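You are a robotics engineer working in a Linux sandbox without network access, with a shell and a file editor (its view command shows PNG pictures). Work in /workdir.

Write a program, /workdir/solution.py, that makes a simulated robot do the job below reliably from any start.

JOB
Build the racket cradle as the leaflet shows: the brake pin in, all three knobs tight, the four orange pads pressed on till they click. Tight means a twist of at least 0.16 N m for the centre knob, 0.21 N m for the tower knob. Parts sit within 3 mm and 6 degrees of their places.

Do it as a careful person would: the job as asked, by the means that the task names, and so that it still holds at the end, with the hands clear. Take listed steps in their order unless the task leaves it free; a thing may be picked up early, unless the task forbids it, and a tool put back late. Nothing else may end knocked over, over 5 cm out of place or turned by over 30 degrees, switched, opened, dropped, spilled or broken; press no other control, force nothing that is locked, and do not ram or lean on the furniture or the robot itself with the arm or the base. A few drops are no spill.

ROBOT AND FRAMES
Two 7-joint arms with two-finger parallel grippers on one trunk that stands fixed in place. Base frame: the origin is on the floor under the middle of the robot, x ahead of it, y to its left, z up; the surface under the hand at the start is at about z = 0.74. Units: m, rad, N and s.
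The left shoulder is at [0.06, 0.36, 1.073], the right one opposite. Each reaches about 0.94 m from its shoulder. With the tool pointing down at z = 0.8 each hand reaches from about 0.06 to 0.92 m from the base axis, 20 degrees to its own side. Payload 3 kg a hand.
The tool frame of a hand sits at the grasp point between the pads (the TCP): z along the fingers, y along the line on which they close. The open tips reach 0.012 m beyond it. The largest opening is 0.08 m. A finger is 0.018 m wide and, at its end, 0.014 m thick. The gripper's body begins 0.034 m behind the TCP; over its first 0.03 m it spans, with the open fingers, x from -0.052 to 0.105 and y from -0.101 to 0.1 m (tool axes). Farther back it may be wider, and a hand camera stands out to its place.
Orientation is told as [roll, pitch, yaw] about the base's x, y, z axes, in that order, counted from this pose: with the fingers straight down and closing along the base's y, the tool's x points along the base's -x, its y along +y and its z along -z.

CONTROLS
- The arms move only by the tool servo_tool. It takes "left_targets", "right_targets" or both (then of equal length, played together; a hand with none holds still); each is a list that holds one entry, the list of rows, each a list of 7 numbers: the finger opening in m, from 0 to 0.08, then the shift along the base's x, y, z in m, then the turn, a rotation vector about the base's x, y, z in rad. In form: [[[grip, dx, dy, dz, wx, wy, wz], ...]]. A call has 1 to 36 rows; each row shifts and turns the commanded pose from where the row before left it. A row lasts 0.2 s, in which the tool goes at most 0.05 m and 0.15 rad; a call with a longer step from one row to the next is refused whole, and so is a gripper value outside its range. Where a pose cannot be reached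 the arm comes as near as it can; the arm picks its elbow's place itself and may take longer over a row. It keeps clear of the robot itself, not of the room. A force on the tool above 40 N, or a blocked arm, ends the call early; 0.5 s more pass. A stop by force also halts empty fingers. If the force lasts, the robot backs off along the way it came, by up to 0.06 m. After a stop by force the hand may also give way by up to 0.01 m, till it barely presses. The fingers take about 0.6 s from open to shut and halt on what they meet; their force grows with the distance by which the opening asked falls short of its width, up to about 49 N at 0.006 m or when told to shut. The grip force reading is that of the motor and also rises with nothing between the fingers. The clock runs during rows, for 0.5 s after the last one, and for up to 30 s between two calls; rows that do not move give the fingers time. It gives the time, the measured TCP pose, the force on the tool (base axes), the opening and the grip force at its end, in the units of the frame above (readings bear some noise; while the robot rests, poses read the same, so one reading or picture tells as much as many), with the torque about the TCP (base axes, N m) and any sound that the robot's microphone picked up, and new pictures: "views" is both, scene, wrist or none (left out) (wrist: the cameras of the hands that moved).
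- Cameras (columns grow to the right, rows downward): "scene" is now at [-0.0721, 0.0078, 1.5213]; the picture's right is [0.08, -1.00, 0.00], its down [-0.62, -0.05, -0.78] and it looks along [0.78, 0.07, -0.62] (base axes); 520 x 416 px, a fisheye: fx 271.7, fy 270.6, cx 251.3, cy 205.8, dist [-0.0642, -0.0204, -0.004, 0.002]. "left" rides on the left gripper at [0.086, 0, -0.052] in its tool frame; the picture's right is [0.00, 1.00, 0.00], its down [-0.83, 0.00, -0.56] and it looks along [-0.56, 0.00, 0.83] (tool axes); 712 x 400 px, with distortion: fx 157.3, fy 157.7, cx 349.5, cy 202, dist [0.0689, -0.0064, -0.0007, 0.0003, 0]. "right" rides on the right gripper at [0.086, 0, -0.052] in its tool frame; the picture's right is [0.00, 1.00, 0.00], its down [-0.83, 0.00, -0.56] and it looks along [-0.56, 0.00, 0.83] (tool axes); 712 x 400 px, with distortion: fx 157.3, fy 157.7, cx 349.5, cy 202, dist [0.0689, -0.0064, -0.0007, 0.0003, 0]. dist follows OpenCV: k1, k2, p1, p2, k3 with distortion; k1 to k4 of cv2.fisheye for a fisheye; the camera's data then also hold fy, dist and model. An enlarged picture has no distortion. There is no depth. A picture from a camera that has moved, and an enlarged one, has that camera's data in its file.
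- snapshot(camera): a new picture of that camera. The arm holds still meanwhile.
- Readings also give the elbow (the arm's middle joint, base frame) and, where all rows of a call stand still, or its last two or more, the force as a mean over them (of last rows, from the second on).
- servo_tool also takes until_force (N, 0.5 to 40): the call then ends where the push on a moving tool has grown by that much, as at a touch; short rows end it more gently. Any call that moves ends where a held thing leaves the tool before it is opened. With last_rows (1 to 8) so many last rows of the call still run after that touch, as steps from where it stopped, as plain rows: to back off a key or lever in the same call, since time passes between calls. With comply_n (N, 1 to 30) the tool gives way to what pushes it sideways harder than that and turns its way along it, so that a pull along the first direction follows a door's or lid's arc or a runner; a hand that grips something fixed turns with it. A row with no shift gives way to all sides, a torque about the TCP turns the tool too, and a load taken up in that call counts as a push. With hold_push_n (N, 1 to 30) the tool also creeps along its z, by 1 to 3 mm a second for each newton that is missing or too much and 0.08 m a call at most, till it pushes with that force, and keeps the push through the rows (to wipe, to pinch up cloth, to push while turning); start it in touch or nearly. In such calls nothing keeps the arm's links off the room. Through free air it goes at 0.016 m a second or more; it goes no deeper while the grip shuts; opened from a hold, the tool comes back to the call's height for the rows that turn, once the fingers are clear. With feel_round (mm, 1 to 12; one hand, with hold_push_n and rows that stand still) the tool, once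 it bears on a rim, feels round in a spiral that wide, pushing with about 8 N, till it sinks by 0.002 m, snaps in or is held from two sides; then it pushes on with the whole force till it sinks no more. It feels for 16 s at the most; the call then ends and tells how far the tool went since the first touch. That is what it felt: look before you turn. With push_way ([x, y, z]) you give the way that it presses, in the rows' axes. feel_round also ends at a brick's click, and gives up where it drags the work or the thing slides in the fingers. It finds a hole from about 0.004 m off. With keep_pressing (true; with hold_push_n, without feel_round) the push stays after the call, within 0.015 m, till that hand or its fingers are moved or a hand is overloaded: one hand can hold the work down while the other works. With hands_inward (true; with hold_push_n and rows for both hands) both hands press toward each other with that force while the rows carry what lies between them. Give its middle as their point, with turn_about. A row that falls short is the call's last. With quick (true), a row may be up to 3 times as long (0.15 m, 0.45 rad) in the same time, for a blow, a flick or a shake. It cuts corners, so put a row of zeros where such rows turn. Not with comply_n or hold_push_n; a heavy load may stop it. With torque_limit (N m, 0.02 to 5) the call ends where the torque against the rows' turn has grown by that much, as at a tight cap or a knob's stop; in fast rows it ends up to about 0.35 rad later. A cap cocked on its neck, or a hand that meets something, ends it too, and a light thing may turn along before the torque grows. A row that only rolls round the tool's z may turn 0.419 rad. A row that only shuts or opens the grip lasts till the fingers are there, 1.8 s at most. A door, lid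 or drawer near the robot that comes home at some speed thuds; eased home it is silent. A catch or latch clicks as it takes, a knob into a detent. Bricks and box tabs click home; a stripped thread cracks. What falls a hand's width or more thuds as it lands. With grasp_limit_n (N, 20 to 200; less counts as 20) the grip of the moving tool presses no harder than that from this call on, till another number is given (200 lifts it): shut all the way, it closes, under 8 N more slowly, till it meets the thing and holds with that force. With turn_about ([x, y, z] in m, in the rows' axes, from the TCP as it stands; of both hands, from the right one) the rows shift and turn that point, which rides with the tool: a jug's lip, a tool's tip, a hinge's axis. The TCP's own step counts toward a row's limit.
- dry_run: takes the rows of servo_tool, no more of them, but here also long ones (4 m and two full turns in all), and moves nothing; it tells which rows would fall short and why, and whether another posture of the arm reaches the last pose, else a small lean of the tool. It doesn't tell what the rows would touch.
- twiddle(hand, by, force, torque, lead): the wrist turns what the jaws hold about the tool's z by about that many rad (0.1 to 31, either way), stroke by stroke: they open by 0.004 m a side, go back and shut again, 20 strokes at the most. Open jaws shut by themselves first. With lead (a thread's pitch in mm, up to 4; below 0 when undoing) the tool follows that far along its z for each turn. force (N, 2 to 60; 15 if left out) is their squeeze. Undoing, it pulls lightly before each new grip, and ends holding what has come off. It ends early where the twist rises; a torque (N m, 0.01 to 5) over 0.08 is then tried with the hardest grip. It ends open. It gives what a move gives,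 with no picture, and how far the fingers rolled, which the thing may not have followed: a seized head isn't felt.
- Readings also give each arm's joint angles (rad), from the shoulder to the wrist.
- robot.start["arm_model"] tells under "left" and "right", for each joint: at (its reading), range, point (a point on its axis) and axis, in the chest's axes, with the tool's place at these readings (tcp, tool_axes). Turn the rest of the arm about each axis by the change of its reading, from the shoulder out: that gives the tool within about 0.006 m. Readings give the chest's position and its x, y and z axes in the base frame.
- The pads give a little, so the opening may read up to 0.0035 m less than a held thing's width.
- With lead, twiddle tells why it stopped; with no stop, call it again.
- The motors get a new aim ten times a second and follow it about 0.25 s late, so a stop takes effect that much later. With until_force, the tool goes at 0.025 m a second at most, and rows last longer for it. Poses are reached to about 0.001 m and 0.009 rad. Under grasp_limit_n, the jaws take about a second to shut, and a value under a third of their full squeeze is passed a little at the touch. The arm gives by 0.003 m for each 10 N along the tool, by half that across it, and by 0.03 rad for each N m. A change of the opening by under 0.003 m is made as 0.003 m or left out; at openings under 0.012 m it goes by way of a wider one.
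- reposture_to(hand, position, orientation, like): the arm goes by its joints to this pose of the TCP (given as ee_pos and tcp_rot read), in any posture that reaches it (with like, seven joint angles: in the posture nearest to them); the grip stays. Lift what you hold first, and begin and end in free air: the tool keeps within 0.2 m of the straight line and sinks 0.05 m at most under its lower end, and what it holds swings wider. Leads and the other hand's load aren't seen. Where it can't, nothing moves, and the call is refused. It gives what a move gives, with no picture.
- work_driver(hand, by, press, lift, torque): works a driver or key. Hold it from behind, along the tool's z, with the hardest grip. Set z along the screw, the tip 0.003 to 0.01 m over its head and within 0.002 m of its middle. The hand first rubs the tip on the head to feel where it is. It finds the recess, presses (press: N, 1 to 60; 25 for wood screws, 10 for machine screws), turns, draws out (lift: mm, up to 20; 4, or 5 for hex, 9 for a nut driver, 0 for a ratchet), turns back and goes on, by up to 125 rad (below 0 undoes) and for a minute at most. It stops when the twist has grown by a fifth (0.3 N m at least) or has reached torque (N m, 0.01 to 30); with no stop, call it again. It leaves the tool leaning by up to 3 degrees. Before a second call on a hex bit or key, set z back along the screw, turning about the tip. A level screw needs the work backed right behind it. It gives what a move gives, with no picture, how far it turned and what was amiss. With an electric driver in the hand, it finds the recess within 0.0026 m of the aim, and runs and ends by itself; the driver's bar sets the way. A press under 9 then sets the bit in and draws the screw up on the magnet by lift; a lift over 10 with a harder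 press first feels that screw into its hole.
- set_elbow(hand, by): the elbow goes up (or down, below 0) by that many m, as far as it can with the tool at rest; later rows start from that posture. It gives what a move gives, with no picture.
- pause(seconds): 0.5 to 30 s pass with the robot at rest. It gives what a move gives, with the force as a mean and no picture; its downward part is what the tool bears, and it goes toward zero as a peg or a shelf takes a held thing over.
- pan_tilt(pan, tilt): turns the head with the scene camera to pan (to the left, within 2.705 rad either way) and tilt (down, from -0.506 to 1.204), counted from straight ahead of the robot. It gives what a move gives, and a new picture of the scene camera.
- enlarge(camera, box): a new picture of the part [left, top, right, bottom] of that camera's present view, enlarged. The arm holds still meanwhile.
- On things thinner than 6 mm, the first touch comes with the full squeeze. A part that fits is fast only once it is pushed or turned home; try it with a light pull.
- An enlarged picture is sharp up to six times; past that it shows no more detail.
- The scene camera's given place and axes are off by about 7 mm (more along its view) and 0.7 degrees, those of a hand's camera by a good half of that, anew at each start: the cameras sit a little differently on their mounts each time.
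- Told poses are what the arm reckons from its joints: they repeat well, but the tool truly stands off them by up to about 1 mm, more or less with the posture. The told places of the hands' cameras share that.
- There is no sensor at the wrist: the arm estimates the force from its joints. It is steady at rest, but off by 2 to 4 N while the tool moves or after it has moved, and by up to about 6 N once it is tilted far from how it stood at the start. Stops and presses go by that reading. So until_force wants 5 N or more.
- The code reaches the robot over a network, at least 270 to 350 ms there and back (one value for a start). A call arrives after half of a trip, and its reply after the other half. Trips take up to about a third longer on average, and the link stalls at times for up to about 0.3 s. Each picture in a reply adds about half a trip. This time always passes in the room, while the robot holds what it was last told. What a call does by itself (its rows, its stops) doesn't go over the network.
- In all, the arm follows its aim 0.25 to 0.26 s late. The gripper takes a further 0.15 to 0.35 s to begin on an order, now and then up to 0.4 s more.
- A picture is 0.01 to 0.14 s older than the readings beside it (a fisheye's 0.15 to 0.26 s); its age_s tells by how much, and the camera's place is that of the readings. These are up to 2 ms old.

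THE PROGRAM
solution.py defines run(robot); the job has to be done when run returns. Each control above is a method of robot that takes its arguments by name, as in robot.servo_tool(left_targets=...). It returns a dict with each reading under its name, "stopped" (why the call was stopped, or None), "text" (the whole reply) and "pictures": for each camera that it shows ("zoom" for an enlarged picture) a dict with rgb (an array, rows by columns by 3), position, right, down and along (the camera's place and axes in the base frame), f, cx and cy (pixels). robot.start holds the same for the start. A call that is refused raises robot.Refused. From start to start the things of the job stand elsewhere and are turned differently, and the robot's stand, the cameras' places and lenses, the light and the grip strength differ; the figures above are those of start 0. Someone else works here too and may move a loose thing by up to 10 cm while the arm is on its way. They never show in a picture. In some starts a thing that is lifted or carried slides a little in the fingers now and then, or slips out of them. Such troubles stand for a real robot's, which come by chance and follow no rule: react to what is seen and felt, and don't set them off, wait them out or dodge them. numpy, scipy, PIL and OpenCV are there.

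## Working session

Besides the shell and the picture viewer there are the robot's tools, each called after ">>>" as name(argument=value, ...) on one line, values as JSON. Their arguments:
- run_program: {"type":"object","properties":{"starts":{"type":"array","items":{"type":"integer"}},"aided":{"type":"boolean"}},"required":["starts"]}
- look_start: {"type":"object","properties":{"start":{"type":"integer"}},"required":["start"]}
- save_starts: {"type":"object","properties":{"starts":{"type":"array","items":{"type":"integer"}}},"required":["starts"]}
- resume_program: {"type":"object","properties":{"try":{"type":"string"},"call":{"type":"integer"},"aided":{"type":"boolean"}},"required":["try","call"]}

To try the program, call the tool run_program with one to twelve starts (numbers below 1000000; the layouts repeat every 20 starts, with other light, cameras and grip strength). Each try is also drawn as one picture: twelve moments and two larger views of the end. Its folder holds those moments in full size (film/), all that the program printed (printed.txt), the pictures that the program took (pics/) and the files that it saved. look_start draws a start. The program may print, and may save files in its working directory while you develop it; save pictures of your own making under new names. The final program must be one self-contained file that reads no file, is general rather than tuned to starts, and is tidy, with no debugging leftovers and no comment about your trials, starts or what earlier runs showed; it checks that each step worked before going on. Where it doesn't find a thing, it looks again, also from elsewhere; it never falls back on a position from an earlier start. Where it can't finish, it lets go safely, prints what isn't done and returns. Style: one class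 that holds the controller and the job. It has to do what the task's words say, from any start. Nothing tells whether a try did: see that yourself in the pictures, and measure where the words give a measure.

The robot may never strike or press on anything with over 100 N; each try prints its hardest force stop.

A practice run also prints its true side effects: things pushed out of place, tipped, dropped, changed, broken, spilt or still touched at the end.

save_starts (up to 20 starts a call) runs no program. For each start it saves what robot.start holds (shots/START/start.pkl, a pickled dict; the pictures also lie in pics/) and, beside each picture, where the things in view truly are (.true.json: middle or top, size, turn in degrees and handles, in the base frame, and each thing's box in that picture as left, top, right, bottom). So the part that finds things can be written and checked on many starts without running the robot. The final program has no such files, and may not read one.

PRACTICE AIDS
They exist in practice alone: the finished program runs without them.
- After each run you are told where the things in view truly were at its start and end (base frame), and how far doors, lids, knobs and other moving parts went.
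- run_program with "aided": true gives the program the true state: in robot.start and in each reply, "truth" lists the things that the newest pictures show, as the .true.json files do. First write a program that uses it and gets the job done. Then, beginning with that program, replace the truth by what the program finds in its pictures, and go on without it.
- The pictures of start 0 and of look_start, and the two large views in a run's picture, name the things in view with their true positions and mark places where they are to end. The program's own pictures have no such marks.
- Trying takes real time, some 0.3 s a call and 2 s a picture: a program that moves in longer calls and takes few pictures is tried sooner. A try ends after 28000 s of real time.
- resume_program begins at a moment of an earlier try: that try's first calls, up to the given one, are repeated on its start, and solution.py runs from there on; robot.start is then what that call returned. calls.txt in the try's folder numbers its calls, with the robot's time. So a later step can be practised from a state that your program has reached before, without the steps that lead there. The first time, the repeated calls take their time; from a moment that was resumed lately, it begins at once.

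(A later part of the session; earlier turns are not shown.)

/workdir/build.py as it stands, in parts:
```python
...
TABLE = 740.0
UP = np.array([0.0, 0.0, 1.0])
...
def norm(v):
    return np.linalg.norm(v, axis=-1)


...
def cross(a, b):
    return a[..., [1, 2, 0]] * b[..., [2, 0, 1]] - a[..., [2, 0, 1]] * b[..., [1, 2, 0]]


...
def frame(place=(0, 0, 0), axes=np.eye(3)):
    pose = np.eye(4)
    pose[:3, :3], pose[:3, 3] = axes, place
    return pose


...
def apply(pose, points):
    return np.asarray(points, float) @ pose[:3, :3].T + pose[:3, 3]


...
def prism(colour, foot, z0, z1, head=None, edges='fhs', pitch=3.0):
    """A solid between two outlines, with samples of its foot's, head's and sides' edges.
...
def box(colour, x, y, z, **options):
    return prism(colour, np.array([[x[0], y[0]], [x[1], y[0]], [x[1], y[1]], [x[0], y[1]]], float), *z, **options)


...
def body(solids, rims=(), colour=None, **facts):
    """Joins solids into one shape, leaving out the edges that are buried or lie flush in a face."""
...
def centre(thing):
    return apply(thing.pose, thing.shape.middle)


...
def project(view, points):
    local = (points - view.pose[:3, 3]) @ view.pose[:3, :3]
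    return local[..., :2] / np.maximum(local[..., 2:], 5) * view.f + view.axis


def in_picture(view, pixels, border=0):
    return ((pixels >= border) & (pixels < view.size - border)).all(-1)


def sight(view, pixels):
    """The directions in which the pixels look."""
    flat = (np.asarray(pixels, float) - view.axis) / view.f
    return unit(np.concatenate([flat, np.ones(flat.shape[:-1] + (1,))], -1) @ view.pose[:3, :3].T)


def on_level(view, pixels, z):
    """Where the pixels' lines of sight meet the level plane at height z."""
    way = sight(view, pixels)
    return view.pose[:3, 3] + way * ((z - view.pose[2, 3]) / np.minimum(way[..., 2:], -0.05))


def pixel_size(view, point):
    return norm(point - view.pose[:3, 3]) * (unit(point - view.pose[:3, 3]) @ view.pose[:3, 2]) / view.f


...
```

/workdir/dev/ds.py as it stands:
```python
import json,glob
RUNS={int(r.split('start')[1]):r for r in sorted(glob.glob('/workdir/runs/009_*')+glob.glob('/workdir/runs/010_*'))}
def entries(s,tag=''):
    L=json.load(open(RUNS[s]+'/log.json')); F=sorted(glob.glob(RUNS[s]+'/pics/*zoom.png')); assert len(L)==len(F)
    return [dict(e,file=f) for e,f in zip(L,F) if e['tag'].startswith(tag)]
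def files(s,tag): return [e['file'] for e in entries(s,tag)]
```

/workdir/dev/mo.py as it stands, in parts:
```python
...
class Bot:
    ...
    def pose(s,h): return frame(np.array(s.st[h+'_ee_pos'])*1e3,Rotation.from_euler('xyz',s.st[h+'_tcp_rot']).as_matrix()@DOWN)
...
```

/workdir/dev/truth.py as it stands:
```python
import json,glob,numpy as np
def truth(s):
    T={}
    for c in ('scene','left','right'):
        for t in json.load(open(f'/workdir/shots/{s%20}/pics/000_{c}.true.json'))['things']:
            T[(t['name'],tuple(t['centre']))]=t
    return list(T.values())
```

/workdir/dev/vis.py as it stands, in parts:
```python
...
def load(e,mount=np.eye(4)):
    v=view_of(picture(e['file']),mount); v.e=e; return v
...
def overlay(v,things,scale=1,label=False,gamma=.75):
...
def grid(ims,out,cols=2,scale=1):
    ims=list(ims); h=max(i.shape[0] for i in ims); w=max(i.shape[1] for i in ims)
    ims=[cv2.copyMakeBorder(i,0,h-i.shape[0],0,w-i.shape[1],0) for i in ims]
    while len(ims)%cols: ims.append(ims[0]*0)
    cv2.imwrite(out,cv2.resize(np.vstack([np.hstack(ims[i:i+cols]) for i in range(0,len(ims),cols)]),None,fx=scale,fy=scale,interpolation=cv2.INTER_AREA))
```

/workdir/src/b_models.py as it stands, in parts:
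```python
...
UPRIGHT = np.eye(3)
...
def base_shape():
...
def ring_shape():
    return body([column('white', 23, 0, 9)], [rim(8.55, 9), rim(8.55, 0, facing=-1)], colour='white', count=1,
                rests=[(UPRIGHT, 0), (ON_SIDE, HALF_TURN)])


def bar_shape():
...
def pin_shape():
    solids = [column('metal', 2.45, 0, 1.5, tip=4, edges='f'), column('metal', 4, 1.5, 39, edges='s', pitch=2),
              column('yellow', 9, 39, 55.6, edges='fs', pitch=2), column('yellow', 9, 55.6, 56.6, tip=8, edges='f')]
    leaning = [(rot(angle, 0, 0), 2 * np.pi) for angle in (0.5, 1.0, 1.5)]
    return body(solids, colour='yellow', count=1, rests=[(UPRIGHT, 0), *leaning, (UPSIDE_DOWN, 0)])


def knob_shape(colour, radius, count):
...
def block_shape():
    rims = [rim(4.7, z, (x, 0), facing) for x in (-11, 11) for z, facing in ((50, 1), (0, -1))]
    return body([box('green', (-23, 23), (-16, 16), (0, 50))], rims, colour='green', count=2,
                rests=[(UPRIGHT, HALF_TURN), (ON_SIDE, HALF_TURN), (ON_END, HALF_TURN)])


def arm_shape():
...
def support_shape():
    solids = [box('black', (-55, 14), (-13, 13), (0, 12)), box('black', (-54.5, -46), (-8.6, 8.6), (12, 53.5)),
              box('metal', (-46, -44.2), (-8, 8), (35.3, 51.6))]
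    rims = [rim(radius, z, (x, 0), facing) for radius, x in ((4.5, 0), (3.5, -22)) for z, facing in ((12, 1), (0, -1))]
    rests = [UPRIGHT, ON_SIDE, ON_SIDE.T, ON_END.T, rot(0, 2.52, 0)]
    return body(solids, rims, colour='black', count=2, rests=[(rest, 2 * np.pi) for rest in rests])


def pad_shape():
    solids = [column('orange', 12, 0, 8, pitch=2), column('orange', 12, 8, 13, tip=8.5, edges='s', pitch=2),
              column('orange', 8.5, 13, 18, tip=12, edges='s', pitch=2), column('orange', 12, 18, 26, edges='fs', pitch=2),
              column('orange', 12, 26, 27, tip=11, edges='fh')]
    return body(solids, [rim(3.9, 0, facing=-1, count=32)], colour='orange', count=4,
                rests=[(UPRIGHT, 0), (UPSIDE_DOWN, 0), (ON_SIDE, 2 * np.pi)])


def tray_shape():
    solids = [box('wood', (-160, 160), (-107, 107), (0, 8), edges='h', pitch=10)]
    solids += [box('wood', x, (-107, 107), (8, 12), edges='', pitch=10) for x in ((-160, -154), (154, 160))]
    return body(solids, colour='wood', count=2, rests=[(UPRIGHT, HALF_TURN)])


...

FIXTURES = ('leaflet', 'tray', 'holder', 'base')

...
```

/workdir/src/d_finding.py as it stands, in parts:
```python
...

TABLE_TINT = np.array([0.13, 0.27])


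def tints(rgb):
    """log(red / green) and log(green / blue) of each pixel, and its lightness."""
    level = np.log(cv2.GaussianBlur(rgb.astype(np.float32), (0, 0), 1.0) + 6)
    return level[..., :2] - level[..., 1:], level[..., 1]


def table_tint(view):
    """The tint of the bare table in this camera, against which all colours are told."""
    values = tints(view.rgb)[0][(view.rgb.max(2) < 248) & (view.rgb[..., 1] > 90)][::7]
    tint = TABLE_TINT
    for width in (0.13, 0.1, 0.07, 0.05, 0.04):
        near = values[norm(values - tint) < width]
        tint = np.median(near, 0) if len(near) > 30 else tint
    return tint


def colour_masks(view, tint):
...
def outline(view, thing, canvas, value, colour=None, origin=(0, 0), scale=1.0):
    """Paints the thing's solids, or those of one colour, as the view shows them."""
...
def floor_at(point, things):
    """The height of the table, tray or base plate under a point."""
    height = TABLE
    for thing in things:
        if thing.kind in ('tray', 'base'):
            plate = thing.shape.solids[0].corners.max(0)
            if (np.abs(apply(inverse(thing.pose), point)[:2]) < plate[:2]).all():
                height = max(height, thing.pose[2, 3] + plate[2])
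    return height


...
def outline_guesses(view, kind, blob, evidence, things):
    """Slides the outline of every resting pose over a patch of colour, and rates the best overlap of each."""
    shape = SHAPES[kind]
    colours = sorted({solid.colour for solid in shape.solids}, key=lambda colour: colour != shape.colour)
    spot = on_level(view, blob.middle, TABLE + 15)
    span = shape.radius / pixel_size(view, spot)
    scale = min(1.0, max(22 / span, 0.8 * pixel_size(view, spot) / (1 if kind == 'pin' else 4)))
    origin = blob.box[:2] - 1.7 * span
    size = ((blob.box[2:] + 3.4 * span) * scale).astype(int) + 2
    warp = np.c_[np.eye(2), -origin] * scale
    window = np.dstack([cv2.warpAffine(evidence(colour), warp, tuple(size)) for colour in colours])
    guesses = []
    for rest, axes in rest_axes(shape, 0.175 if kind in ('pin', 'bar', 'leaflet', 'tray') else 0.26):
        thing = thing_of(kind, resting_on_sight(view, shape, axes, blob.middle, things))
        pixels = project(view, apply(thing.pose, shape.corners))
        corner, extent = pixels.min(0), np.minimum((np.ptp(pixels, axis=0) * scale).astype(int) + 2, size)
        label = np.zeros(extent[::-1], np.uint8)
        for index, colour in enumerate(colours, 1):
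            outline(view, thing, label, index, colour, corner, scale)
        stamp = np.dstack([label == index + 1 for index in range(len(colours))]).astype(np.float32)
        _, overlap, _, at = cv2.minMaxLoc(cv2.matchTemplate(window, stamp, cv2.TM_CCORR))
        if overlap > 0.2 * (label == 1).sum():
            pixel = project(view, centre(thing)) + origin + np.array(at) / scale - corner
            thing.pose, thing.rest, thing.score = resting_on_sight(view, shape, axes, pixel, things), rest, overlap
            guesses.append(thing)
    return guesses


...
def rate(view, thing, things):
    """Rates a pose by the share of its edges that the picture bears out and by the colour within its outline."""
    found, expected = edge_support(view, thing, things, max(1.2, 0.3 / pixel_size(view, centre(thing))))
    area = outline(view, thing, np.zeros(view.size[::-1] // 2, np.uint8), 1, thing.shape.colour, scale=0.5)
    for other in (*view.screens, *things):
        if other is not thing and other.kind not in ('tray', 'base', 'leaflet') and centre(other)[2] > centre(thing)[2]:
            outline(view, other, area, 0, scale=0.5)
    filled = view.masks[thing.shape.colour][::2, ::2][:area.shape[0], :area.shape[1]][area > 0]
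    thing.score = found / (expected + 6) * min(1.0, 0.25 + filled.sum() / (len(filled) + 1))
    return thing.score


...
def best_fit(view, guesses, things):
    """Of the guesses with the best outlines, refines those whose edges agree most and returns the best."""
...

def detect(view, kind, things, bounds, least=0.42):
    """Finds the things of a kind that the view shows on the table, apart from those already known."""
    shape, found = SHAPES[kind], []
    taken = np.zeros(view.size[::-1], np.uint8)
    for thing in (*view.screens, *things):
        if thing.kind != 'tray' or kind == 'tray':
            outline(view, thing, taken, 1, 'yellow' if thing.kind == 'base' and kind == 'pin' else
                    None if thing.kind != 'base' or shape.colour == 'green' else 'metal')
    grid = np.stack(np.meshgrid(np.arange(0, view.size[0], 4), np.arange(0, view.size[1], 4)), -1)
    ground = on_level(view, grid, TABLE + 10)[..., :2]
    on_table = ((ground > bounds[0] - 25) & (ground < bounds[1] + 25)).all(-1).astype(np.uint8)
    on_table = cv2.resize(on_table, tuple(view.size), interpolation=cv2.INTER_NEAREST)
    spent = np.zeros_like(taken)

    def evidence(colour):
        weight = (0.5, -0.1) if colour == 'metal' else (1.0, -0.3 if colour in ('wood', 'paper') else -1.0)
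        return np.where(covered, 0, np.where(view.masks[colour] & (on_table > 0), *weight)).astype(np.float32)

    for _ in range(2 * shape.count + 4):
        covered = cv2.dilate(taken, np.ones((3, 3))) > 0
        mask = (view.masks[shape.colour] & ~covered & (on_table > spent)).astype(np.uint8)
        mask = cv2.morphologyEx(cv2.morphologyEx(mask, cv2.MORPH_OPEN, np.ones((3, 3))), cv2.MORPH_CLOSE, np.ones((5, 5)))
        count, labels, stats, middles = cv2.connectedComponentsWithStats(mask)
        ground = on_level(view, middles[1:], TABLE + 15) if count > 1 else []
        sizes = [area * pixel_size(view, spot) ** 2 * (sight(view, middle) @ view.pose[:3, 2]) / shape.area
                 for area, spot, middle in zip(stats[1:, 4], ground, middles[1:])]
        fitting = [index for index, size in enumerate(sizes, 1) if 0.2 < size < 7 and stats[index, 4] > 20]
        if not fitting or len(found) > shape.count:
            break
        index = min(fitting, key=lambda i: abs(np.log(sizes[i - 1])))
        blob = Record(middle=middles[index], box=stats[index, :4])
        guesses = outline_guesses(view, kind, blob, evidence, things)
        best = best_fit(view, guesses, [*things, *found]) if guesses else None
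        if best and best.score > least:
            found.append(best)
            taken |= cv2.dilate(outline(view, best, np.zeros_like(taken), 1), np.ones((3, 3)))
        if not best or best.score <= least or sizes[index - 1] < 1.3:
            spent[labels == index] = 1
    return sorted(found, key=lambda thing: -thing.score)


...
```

View /tmp/a.png

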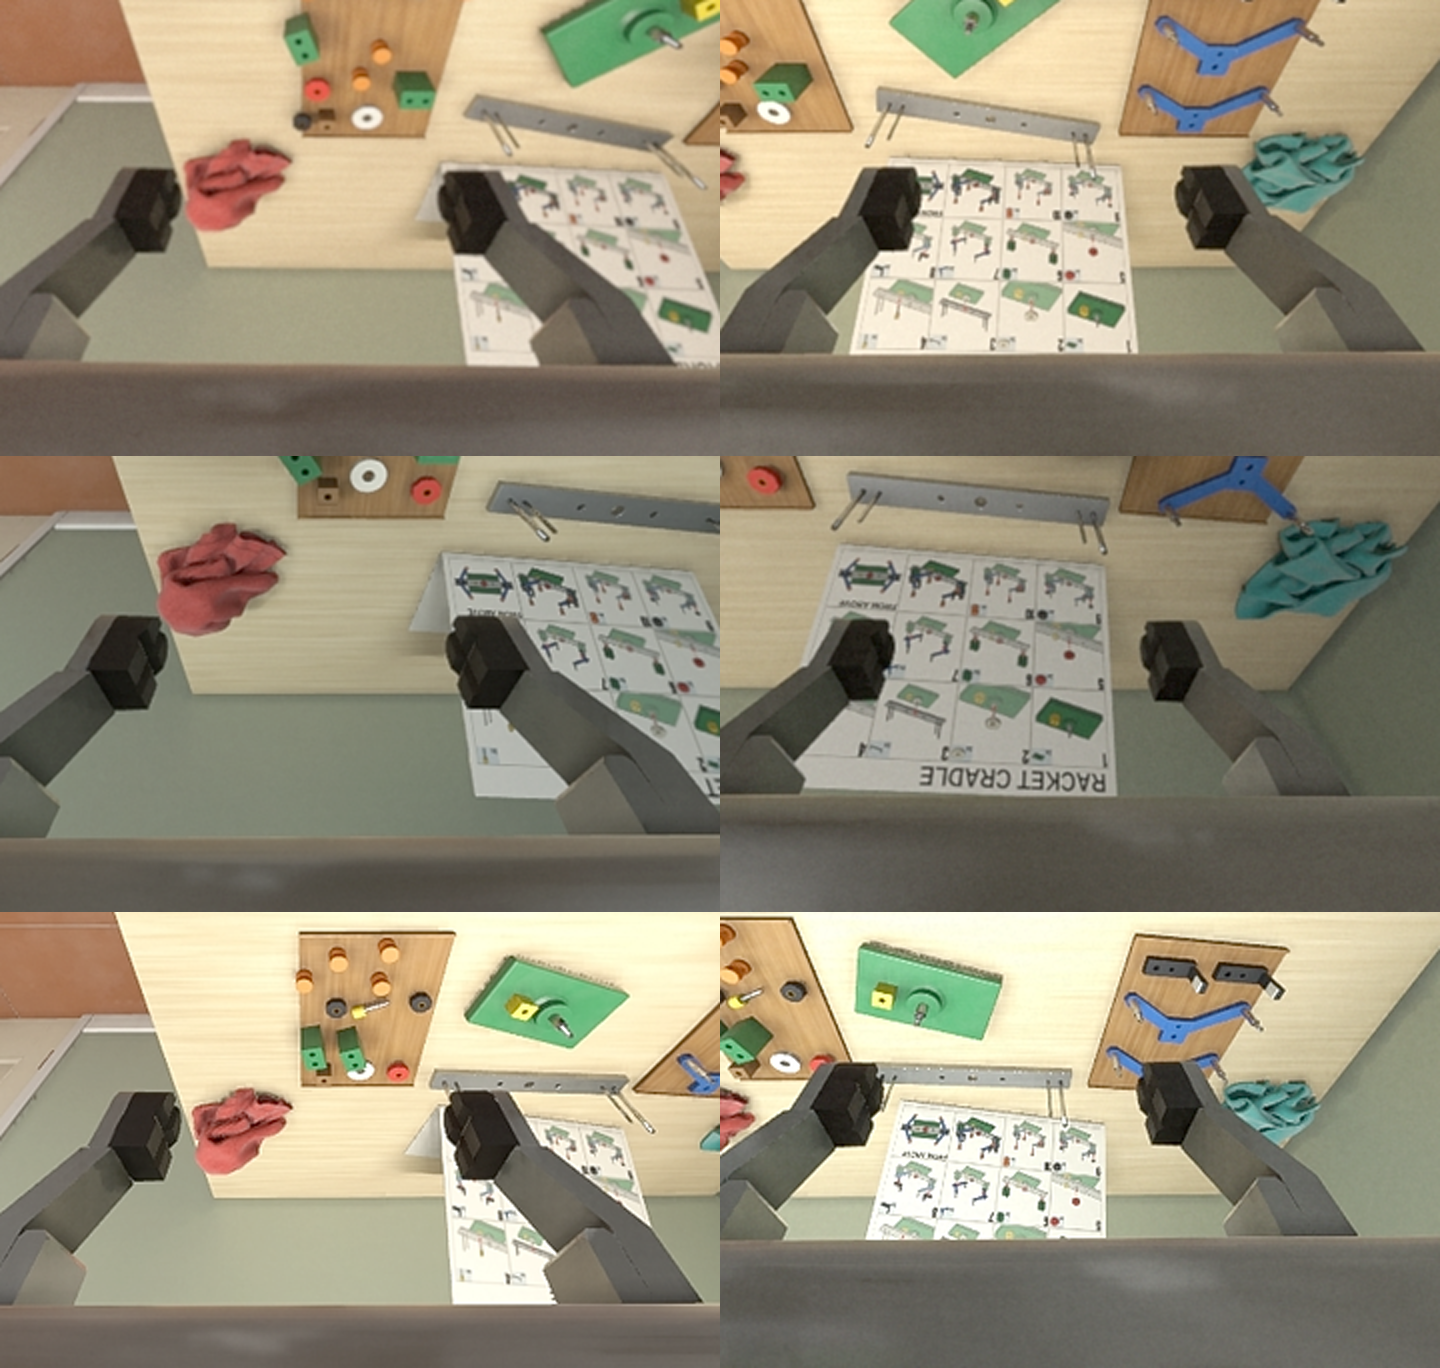

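```bash
cd /workdir/dev; cat > t7.py <<'E'
from vis import *
import pickle
M=pickle.load(open('mounts.pkl','rb'))
def tri(*a):
    A=np.zeros((3,3)); b=np.zeros(3)
    for v,p in a:
        d=sight(v,p); P=np.eye(3)-np.outer(d,d); A+=P; b+=P@v.pose[:3,3]
    return np.linalg.solve(A,b).round()
def V(s): return [load(e,M[s,e['hand']][0]) for e in entries(s,'survey wide')]
r,l=V(5); print(tri((r,(421.5,218)),(l,(259.5,214.5))),on_level(r,[(421.5,218),(404.5,257.5)],740).round(),on_level(l,[(259.5,214.5),(393,222.5)],740).round())
for z in (980,1000,1020,1040): print(z,on_level(r,(437.5,340),z).round(),on_level(l,(398.5,339.5),z).round(), sight(r,(437.5,340)))
r,l=V(13); print(tri((r,(420.5,267)),(l,(291.5,264))),on_level(r,[(420.5,267),(402,292)],740).round(),on_level(l,[(291.5,264),(393.5,273.5)],740).round())
E
python3 t7.py
```

```text
[721. -87. 749.] [[ 729.  -82.  740.]
 [ 925. -103.  740.]] [[727. -93. 740.]
 [761. 334. 740.]]
980 [968. -65. 980.] [994. 333. 980.] [ 0.89679081  0.35871872 -0.25901182]
1000 [ 899.  -93. 1000.] [ 926.  319. 1000.] [ 0.89679081  0.35871872 -0.25901182]
1020 [ 830. -121. 1020.] [ 858.  304. 1020.] [ 0.89679081  0.35871872 -0.25901182]
1040 [ 760. -148. 1040.] [ 790.  289. 1040.] [ 0.89679081  0.35871872 -0.25901182]
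[963. -31. 751.] [[ 977.  -24.  740.]
 [1170.  -65.  740.]] [[ 979.  -37.  740.]
 [1050.  375.  740.]]
```

```bash
cd /workdir
python3 - <<'E'
import re
p='/workdir/src/b_models.py'; s=open(p).read()
a=s.index('def tray_shape'); b=s.index('FIXTURES')
s=s[:a]+'''def tray_shape(half, *extras):
    solids = [box('wood', (-154, 154), (-half, half), (0, 8), edges='h', pitch=10), *extras]
    solids += [box('wood', x, (-half, half), (0, 12), edges='h', pitch=10) for x in ((-160, -154), (154, 160))]
    return body(solids, colour='wood', count=1, rests=[(UPRIGHT, 0)])


def leaflet_shape():
    """The leaflet stands like a tent; its ridge runs along y."""
    foot = np.array([(0, -210), (200, -210), (200, 210), (0, 210)], float)
    tent = prism('paper', foot, 0, 280, foot * (0.01, 1) + (99, 0), edges='fs', pitch=12)
    return body([tent], colour='paper', count=1, rests=[(UPRIGHT, 0)])


def hand_shape(opening):
    """The fingertips, the fingers, the palm and the camera in the tool frame."""
    solids = []
    for side in (-1, 1):
        def patch(x, y0, y1):
            return np.array([(-x, y0), (x, y0), (x, y1), (-x, y1)])[::side] * (1, side) + (0, side * opening / 2)
        solids += [prism('hand', patch(9, 0, 14.2), -7, 10, edges=''),
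                   prism('hand', patch(10.5, 10, 27), -37, -7, patch(9, 6, 14.2), edges='')]
    solids += [prism('hand', np.array([(-31, -102), (31, -102), (31, 102), (-31, 102)]), -110, -36,
                     np.array([(-21, -101), (21, -101), (21, 101), (-21, 101)]), edges=''),
               box('hand', (-54, -20), (-20, 20), (-110, -44), edges=''), box('hand', (20, 107), (-16, 16), (-110, -58), edges=''),
               box('hand', (76, 108), (-14, 14), (-70, -44), edges='')]
    corners = np.vstack([solid.corners for solid in solids])
    return Record(solids=solids, corners=corners, middle=np.zeros(3), radius=1000.0)


SHAPES = {'base': base_shape(), 'left tray': tray_shape(110), 'leaflet': leaflet_shape(), 'bar': bar_shape(),
          'right tray': tray_shape(105, box('wood', (99, 125), (-78, -52), (8, 38))),
          'arm': arm_shape(), 'block': block_shape(), 'support': support_shape(), 'ring': ring_shape(),
          'centre knob': knob_shape('red', 19, 1), 'tower knob': knob_shape('black', 16, 2),
          'pad': pad_shape(), 'pin': pin_shape()}
TRAYS = ('left tray', 'right tray')
'''+s[b:].replace("('leaflet', 'tray', 'holder', 'base')","('base', 'leaflet', *TRAYS)")
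open(p,'w').write(s)
E
cd dev; cat > t7.py <<'E'
from vis import *
import pickle
M=pickle.load(open('mounts.pkl','rb'))
ims=[]
for s,h in ((1,0),(5,1)):
    e=entries(s,'survey wide')[h]; v=load(e,M[s,e['hand']][0]); im=cv2.resize(overlay(v,[],1,gamma=.5),None,fx=3,fy=3,interpolation=cv2.INTER_CUBIC)
    for so in hand_shape(80).solids[:5]:
        P=project(v,apply(np.array(e['tool']),so.corners)); cv2.polylines(im,[cv2.convexHull(((P+.5)*3).astype(np.int32))],True,(0,255,255))
    ims.append(im[700:,400:1750])
grid(ims,'/tmp/a.png',1,1)
E
python3 t7.py
```

```text
(no output)
```

View /tmp/a.png

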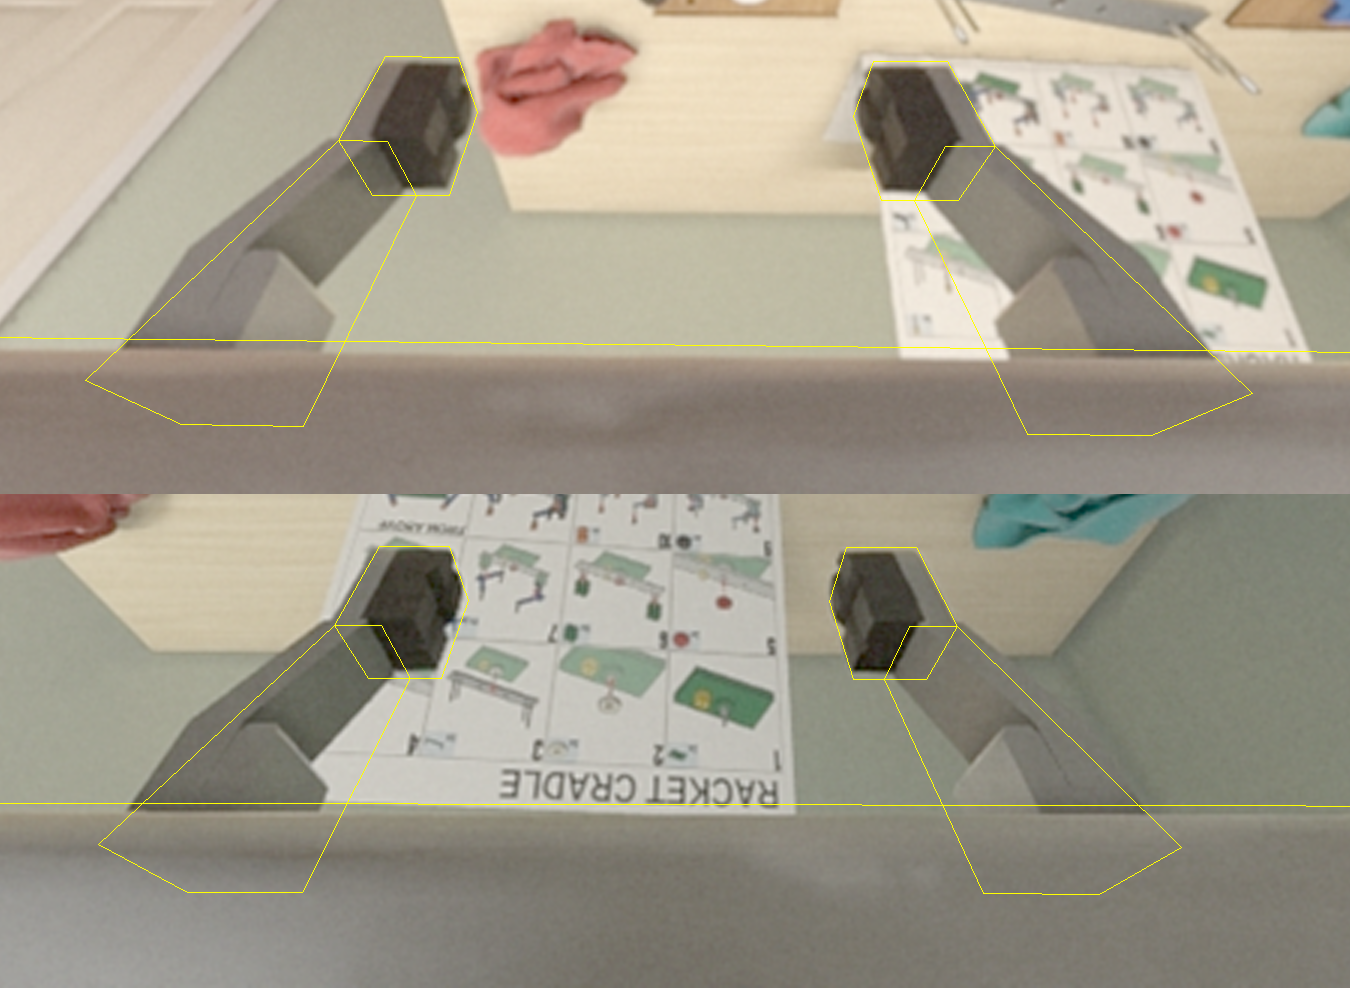

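```bash
cd /workdir; python3 - <<'E'
p='/workdir/src/b_models.py'; s=open(p).read()
a=s.index('def hand_shape'); b=s.index("SHAPES = ")
s=s[:a]+'''def hand_shape(opening):
    """The fingers and the lower end of the palm, in the tool frame."""
    def patch(x, y0, y1, side=1, out=0):
        return (np.array([(-x, y0), (x, y0), (x, y1), (-x, y1)]) + (0, out))[::side] * (1, side)

    solids = [prism('hand', patch(31, -102, 102), -60, -36, patch(21, -101, 101), edges='')]
    for side in (-1, 1):
        finger = side, opening / 2
        solids += [prism('hand', patch(9, 0, 14.2, *finger), -7, 10, edges=''),
                   prism('hand', patch(10.5, 9, 26.5, *finger), -25, -7, patch(9, 6, 14.2, *finger), edges=''),
                   prism('hand', patch(10.5, 9, 26.5, *finger), -37, -25, edges='')]
    return Record(solids=solids, middle=np.zeros(3), radius=1000.0)


'''+s[b:]
open(p,'w').write(s)

p='/workdir/src/d_finding.py'; s=open(p).read()
s=s.replace('''def table_tint(view):
    """The tint of the bare table in this camera, against which all colours are told."""
    values = tints(view.rgb)[0][(view.rgb.max(2) < 248) & (view.rgb[..., 1] > 90)][::7]
''','''def table_tint(view, bounds):
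    """The tint of the bare table in this camera, against which all colours are told."""
    values = tints(view.rgb)[0][(view.rgb.max(2) < 248) & (view.rgb[..., 1] > 90) & within(view, bounds)][::7]
''')
s=s.replace('''def tints(rgb):''','''def within(view, bounds):
    """Tells which pixels look at the part of the table between two corners."""
    grid = np.stack(np.meshgrid(np.arange(0, view.size[0], 4), np.arange(0, view.size[1], 4)), -1)
    ground = on_level(view, grid, TABLE + 10)[..., :2]
    mask = ((ground > bounds[0]) & (ground < bounds[1])).all(-1).astype(np.uint8)
    return cv2.resize(mask, tuple(view.size), interpolation=cv2.INTER_NEAREST) > 0


def tints(rgb):''')
s=s.replace("thing.kind in ('tray', 'base')","thing.kind in ('base', *TRAYS)").replace("kind in ('pin', 'bar', 'leaflet', 'tray')","kind in ('pin', 'bar')")
s=s.replace("other.kind not in ('tray', 'base', 'leaflet')","other.kind not in FIXTURES")
a=s.index('def detect'); s=s[:a]+'''def detect(view, kind, things, bounds, least=0.42):
    """Finds the things of a kind that the view shows within the bounds, apart from those already known."""
    shape, found = SHAPES[kind], []
    taken = np.zeros(view.size[::-1], np.uint8)
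    for thing in (*view.screens, *things):
        if thing.kind == 'base' and shape.colour != 'green':
            outline(view, thing, outline(view, thing, taken, 1, 'yellow'), 1, 'metal')
        elif thing.kind not in TRAYS:
            outline(view, thing, taken, 1)
    allowed = within(view, bounds)
    spent = ~allowed

    def evidence(colour):
        weight = (0.5, -0.1) if colour == 'metal' else (1.0, -0.3 if kind in FIXTURES else -1.0)
        return np.where(covered, 0, np.where(view.masks[colour] & allowed, *weight)).astype(np.float32)

    for _ in range(2 * shape.count + 4):
        covered = cv2.dilate(taken, np.ones((3, 3))) > 0
        mask = (view.masks[shape.colour] & ~covered & ~spent).astype(np.uint8)
        mask = cv2.morphologyEx(cv2.morphologyEx(mask, cv2.MORPH_OPEN, np.ones((3, 3))), cv2.MORPH_CLOSE, np.ones((5, 5)))
        count, labels, stats, middles = cv2.connectedComponentsWithStats(mask)
        ground = on_level(view, middles[1:], TABLE + 15) if count > 1 else []
        sizes = [area * pixel_size(view, spot) ** 2 * (sight(view, middle) @ view.pose[:3, 2]) / shape.area
                 for area, spot, middle in zip(stats[1:, 4], ground, middles[1:])]
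        fitting = [index for index, size in enumerate(sizes, 1) if 0.15 < size < 7 and stats[index, 4] > 20]
        if not fitting or len(found) > shape.count:
            break
        index = min(fitting, key=lambda i: abs(np.log(sizes[i - 1])))
        blob = Record(middle=middles[index], box=stats[index, :4])
        guesses = outline_guesses(view, kind, blob, evidence, things)
        best = best_fit(view, guesses, [*things, *found]) if guesses else None
        if best and best.score > least:
            found.append(best)
            taken |= cv2.dilate(outline(view, best, np.zeros_like(taken), 1), np.ones((3, 3)))
        if not best or best.score <= least or sizes[index - 1] < 1.3:
            spent |= labels == index
    return sorted(found, key=lambda thing: -thing.score)


def table_edge(views, origin, way, span):
    """How far from the origin, along a level way, the first straight edge lies that runs through the whole span."""
    steps = np.arange(60, 1100, 4.0)
    points = origin + steps[:, None, None] * way + np.arange(*span, 10.0)[:, None] * np.abs(cross(UP, way))
    slopes = []
    for view in views:
        tones = cv2.remap(view.tones, project(view, points).astype(np.float32), None, cv2.INTER_LINEAR,
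                          borderMode=cv2.BORDER_REPLICATE)
        slopes.append(norm(tones[4:] - tones[:-4]))
    slope = np.percentile(np.max(slopes, 0), 25, axis=1)
    first = np.argmax(slope > 0.4 * slope.max())
    return steps[2 + first + slope[first:first + 8].argmax()]


def table_bounds(views, base):
    """The table's near right and far left corner."""
    origin = np.r_[centre(base)[:2], TABLE]
    x, y = np.eye(3)[:2]
    front = table_edge(views, origin, -x, (-550, 350))
    right, left = (table_edge(views, origin, side * y, (20 - front, 750 - front)) for side in (-1, 1))
    return origin[:2] + np.array([(-front, -right), (table_edge(views, origin, x, (-650, 450)), left)])


'''
open(p,'w').write(s)
E
cat >> dev/vis.py <<'E'
def prep(e,tint=None,m=np.eye(4)):
    v=load(e,m); v.tint=TABLE_TINT if tint is None else tint; v.masks=colour_masks(v,v.tint)
    v.screens=[Record(kind='hand',shape=hand_shape(e['width']*1e3),pose=np.array(e['tool']))]; return v
E
cd dev; cat > t6.py <<'E'
from vis import *
import pickle
ims=[]; OUT={}
ALL=np.array([[200,-700],[1100,800]])
for s in RUNS:
    E=[e for e in entries(s) if e['tag']=='survey wide'][:2]; V=[prep(e) for e in E]; t0=time.time()
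    base=max([t for v in V for t in detect(v,'base',[],ALL,.3)],key=lambda t:t.score)
    B=table_bounds(V,base); T=[base]; y=centre(base)[1]
    for v in V: v.tint=table_tint(v,B+[[20],[-20]]); v.masks=colour_masks(v,v.tint)
    for k in ('right tray','left tray','bar','leaflet'):
        b=B.copy()
        if k=='right tray': b[1,1]=y
        if k=='left tray': b[0,1]=y
        if k=='leaflet': b[1,0]+=1000
        F=[t for v in V for t in detect(v,k,T,b,.2)]
        if F: T.append(max(F,key=lambda t:t.score))
    print(s,[v.tint.round(2).tolist() for v in V[:2]],B.ravel().round(),(B[1]-B[0]),[(t.kind,round(float(t.score),2)) for t in T],'%.1fs'%(time.time()-t0))
    ims.append(overlay(V[1],T,1,True)); OUT[s]=(B,[(t.kind,t.pose) for t in T],[v.tint for v in V])
grid(ims,'/tmp/a.png',3,.7); pickle.dump(OUT,open('fixtures.pkl','wb'))
E
python3 t6.py
```

```text
0 [[0.1599999964237213, 0.30000001192092896], [0.14000000059604645, 0.30000001192092896]] [ 283. -607.  643.  325.] [360. 932.] [('base', 0.74), ('right tray', 0.34), ('leaflet', 0.36)] 0.4s
10 [[0.12999999523162842, 0.3100000023841858], [0.10999999940395355, 0.2800000011920929]] [ 288. -552.  504.  800.] [ 216. 1352.] [('base', 0.72), ('right tray', 0.23), ('leaflet', 0.53)] 0.6s
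4 [[0.07999999821186066, 0.23000000417232513], [0.10000000149011612, 0.25]] [ 281. -595.  653.  357.] [372. 952.] [('base', 0.74), ('right tray', 0.4), ('leaflet', 0.66)] 0.9s
1 [[0.14000000059604645, 0.27000001072883606], [0.14000000059604645, 0.2800000011920929]] [ 440. -545.  664.  355.] [224. 900.] [('base', 0.67), ('right tray', 0.59), ('leaflet', 0.41)] 0.4s
11 [[0.10999999940395355, 0.25999999046325684], [0.10000000149011612, 0.25999999046325684]] [439. -90. 815. 810.] [376. 900.] [('base', 0.69), ('left tray', 0.58), ('leaflet', 0.5)] 0.9s
13 [[0.10000000149011612, 0.25], [0.05999999865889549, 0.23000000417232513]] [ 536. -550.  872.  342.] [336. 892.] [('base', 0.71), ('right tray', 0.37), ('leaflet', 0.58)] 0.6s
15 [[0.12999999523162842, 0.25], [0.14000000059604645, 0.28999999165534973]] [ 383. -500.  687.  440.] [304. 940.] [('base', 0.73), ('right tray', 0.29), ('leaflet', 0.32)] 0.7s
17 [[0.11999999731779099, 0.25], [0.12999999523162842, 0.2800000011920929]] [ 349. -760.  621.  596.] [ 272. 1356.] [('base', 0.65), ('right tray', 0.56), ('left tray', 0.55), ('bar', 0.7), ('leaflet', 0.66)] 1.4s
2 [[0.17000000178813934, 0.28999999165534973], [0.15000000596046448, 0.28999999165534973]] [ 390. -610.  698.  754.] [ 308. 1364.] [('base', 0.7), ('right tray', 0.46), ('left tray', 0.53), ('leaflet', 0.3)] 0.5s
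3 [[0.14000000059604645, 0.20000000298023224], [0.14000000059604645, 0.2199999988079071]] [ 445. -550.  741.  578.] [ 296. 1128.] [('base', 0.63), ('right tray', 0.58), ('left tray', 0.42), ('leaflet', 0.24)] 0.5s
5 [[0.05999999865889549, 0.23999999463558197], [0.10000000149011612, 0.25999999046325684]] [ 296. -559.  668.  785.] [ 372. 1344.] [('base', 0.78), ('right tray', 0.37), ('left tray', 0.68), ('bar', 0.8), ('leaflet', 0.47)] 1.0s
6 [[0.11999999731779099, 0.25], [0.15000000596046448, 0.2800000011920929]] [ 340. -103.  552.  785.] [212. 888.] [('base', 0.67)] 0.5s
7 [[0.10000000149011612, 0.2800000011920929], [0.07999999821186066, 0.27000001072883606]] [ 435. -594.  907.  322.] [472. 916.] [('base', 0.72), ('right tray', 0.7), ('bar', 0.59), ('leaflet', 0.5)] 1.1s
8 [[0.09000000357627869, 0.23999999463558197], [0.09000000357627869, 0.25999999046325684]] [ 290. -152.  534.  752.] [244. 904.] [('base', 0.77), ('left tray', 0.25), ('leaflet', 0.33)] 0.6s
9 [[0.17000000178813934, 0.3100000023841858], [0.10999999940395355, 0.3100000023841858]] [388. -87. 596. 797.] [208. 884.] [('base', 0.72), ('leaflet', 0.35)] 0.6s
```

```bash
cd /workdir; python3 - <<'E'
p='/workdir/src/d_finding.py'; s=open(p).read()
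a=s.index('def table_edge'); s=s[:a]+'''def table_bounds(views, base):
    """The table's near right and far left corner, from the place and the length of its front edge."""
    xs, ys = np.arange(centre(base)[0] - 50, 100, -3.0), centre(base)[1] + np.arange(-1000, 1001, 10.0)
    cells = np.stack(np.meshgrid(xs, ys, TABLE, indexing='ij'), -1)[:, :, 0]
    drop = np.zeros((len(xs) - 8, len(ys)))
    for view in views:
        pixels = project(view, cells).astype(np.float32)
        light = np.log(cv2.remap(view.tones[..., 1], pixels, None, cv2.INTER_LINEAR, borderMode=cv2.BORDER_REPLICATE))
        drop = np.maximum(drop, (light[:-8] - light[8:]) * in_picture(view, pixels[8:]))
    strength = np.percentile(drop[:, 50:140], 30, axis=1)
    rows = np.flatnonzero(strength > 0.7 * strength.max())
    row = int(np.median(rows[rows < rows[0] + 10]))
    edge = cv2.morphologyEx((drop[row] > 0.3 * strength[row]).astype(np.uint8), cv2.MORPH_CLOSE, np.ones((25, 1)))
    gaps = np.r_[0, np.flatnonzero(edge == 0), len(ys) - 1]
    return np.array([(xs[row + 4], ys[gaps[gaps < 100].max()] + 5), (FAR, ys[gaps[gaps > 100].min()] - 5)])


'''
s=s.replace("TABLE_TINT = np.array([0.13, 0.27])","TABLE_TINT = np.array([0.13, 0.27])\nFAR = 1100.0")
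open(p,'w').write(s)
E
cd dev; sed -i 's/\[v.tint.round(2).tolist() for v in V\[:2\]\]/np.round([v.tint for v in V],2).ravel()/; s/(B\[1\]-B\[0\])/(B[1]-B[0])[1]/' t6.py; python3 t6.py
```

```text
0 [0.16 0.31 0.14 0.31] [ 289. -596. 1100.  744.] 1340.0 [('base', 0.74), ('right tray', 0.44), ('left tray', 0.63), ('bar', 0.67), ('leaflet', 0.53)] 1.9s
10 [0.13 0.31 0.11 0.3 ] [ 288. -555. 1100.  805.] 1360.0 [('base', 0.72), ('right tray', 0.34), ('left tray', 0.54), ('bar', 0.34), ('leaflet', 0.45)] 2.1s
4 [0.08 0.24 0.11 0.26] [ 294. -602. 1100.  748.] 1350.0 [('base', 0.74), ('right tray', 0.4), ('left tray', 0.65), ('bar', 0.37), ('leaflet', 0.57)] 1.9s
1 [0.14 0.27 0.14 0.29] [ 443. -544. 1100.  786.] 1330.0 [('base', 0.67), ('right tray', 0.26), ('left tray', 0.6), ('bar', 0.5), ('leaflet', 0.6)] 1.7s
11 [0.11 0.25 0.1  0.24] [ 443. -547. 1100.  793.] 1340.0 [('base', 0.69), ('right tray', 0.67), ('left tray', 0.58), ('bar', 0.58), ('leaflet', 0.72)] 1.7s
13 [0.11 0.26 0.07 0.24] [ 534. -553. 1100.  737.] 1290.0 [('base', 0.71), ('right tray', 0.71), ('left tray', 0.56), ('bar', 0.7), ('leaflet', 0.69)] 1.7s
15 [0.13 0.25 0.14 0.29] [ 384. -485. 1100.  845.] 1330.0 [('base', 0.73), ('right tray', 0.3), ('left tray', 0.62), ('bar', 0.71), ('leaflet', 0.62)] 2.2sTraceback (most recent call last):
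  File "/workdir/dev/t6.py", line 8, in <module>
    B=table_bounds(V,base); T=[base]; y=centre(base)[1]
  File "/workdir/build.py", line 652, in table_bounds
    row = int(np.median(rows[rows < rows[0] + 10]))
                                    ~~~~^^^
IndexError: index 0 is out of bounds for axis 0 with size 0
```

```bash
cd /workdir/dev; cat > t7.py <<'E'
from vis import *
ALL=np.array([[200,-700],[1100,800]])
ims=[]
for s in (17,13):
    E=[e for e in entries(s) if e['tag']=='survey wide'][:2]; V=[prep(e) for e in E]
    for v in V:
        F=detect(v,'base',[],ALL,.3); print([(centre(t).round(),t.score) for t in F]); ims.append(overlay(v,F,1,True))
grid(ims,'/tmp/a.png',2,1)
E
python3 t7.py
```

```text
[(array([417.,  -0., 779.]), 0.6528259143772045)]
[(array([417.,   0., 779.]), 0.642494434686164)]
[(array([704.,  62., 779.]), 0.7144826978558511)]
[(array([705.,  53., 779.]), 0.6843716607700556)]
```

View /tmp/a.png

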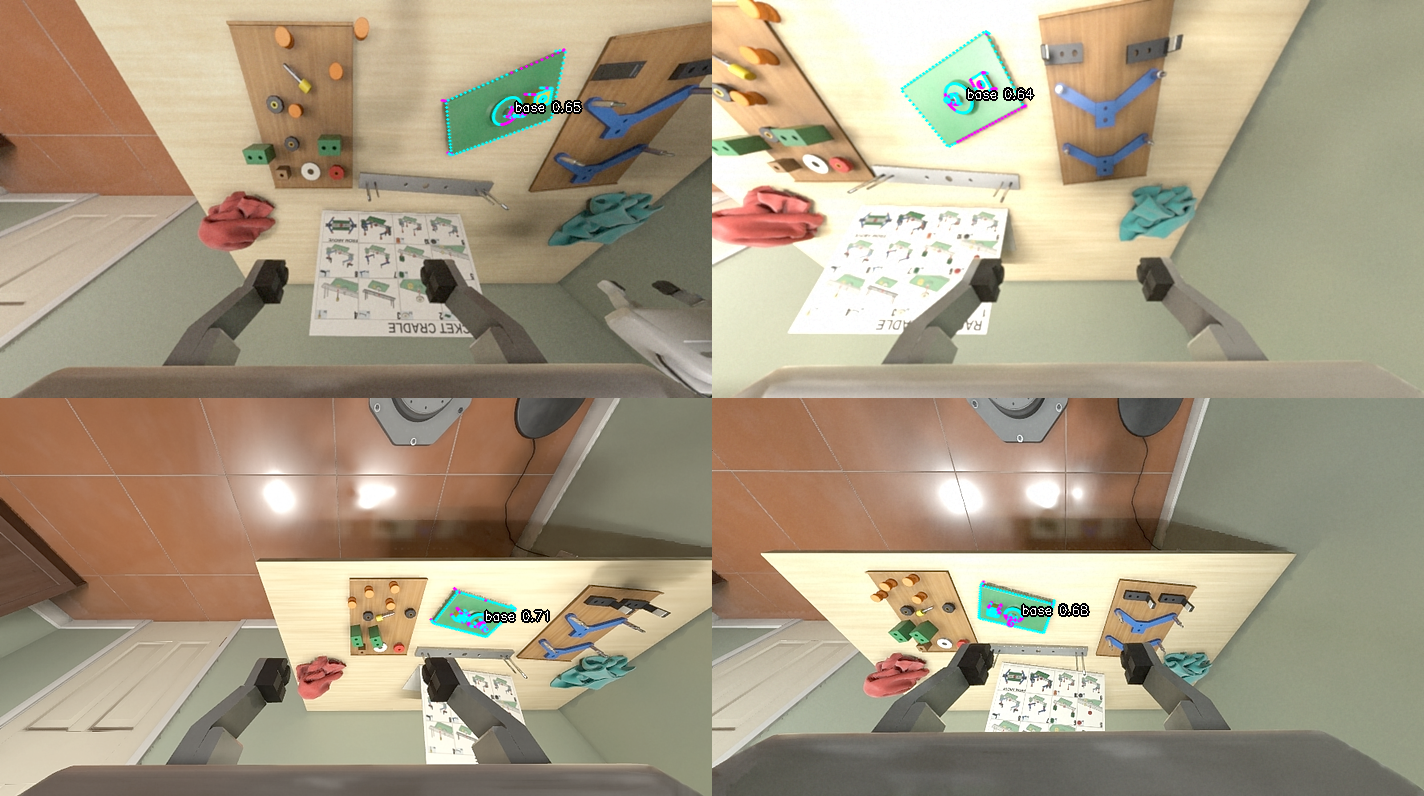

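```bash
cd /workdir; sed -i 's/strength > 0.7 \* strength.max()/strength >= 0.7 * strength.max()/' src/d_finding.py; cd dev; sed -i 's/    B=table_bounds(V,base); T=\[base\]/    B=table_bounds(V,base) if s!=17 else np.array([[230.,-760],[1100,590]]); T=[base]/; s/overlay(V\[1\],T,1,True))/overlay(V[0],T,1,True)[:330,150:])/; s/grid(ims,.\/tmp\/a.png.,3,.7)/grid(ims,"\/tmp\/a.png",3,.85)/' t6.py; python3 t6.py | tail -8
```

```text
17 [0.12 0.25 0.12 0.28] [ 230. -760. 1100.  590.] 1350.0 [('base', 0.65), ('right tray', 0.35), ('left tray', 0.45), ('bar', 0.7), ('leaflet', 0.66)] 2.7s
2 [0.17 0.29 0.15 0.29] [ 392. -611. 1100.  749.] 1360.0 [('base', 0.7), ('right tray', 0.46), ('left tray', 0.51), ('bar', 0.4), ('leaflet', 0.27)] 1.5s
3 [0.14 0.21 0.14 0.23] [ 443. -545. 1100.  775.] 1320.0 [('base', 0.63), ('right tray', 0.59), ('left tray', 0.61), ('bar', 0.36), ('leaflet', 0.6)] 1.8s
5 [0.06 0.24 0.1  0.26] [ 295. -434. 1100.  786.] 1220.0 [('base', 0.78), ('right tray', 0.44), ('left tray', 0.59), ('bar', 0.8), ('leaflet', 0.38)] 1.9s
6 [0.12 0.26 0.15 0.29] [ 344. -550. 1100.  790.] 1340.0 [('base', 0.67), ('right tray', 0.22), ('left tray', 0.61), ('bar', 0.54), ('leaflet', 0.47)] 2.1s
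7 [0.1  0.29 0.08 0.27] [ 434. -603. 1100.  747.] 1350.0 [('base', 0.72), ('right tray', 0.7), ('left tray', 0.69), ('bar', 0.72), ('leaflet', 0.62)] 2.0s
8 [0.09 0.26 0.09 0.27] [ 299. -597. 1100.  753.] 1350.0 [('base', 0.77), ('right tray', 0.55), ('left tray', 0.61), ('bar', 0.81), ('leaflet', 0.69)] 1.8s
9 [0.18 0.32 0.11 0.3 ] [ 388. -546. 1100.  794.] 1340.0 [('base', 0.72), ('right tray', 0.67), ('left tray', 0.64), ('bar', 0.53), ('leaflet', 0.8)] 2.2s
```

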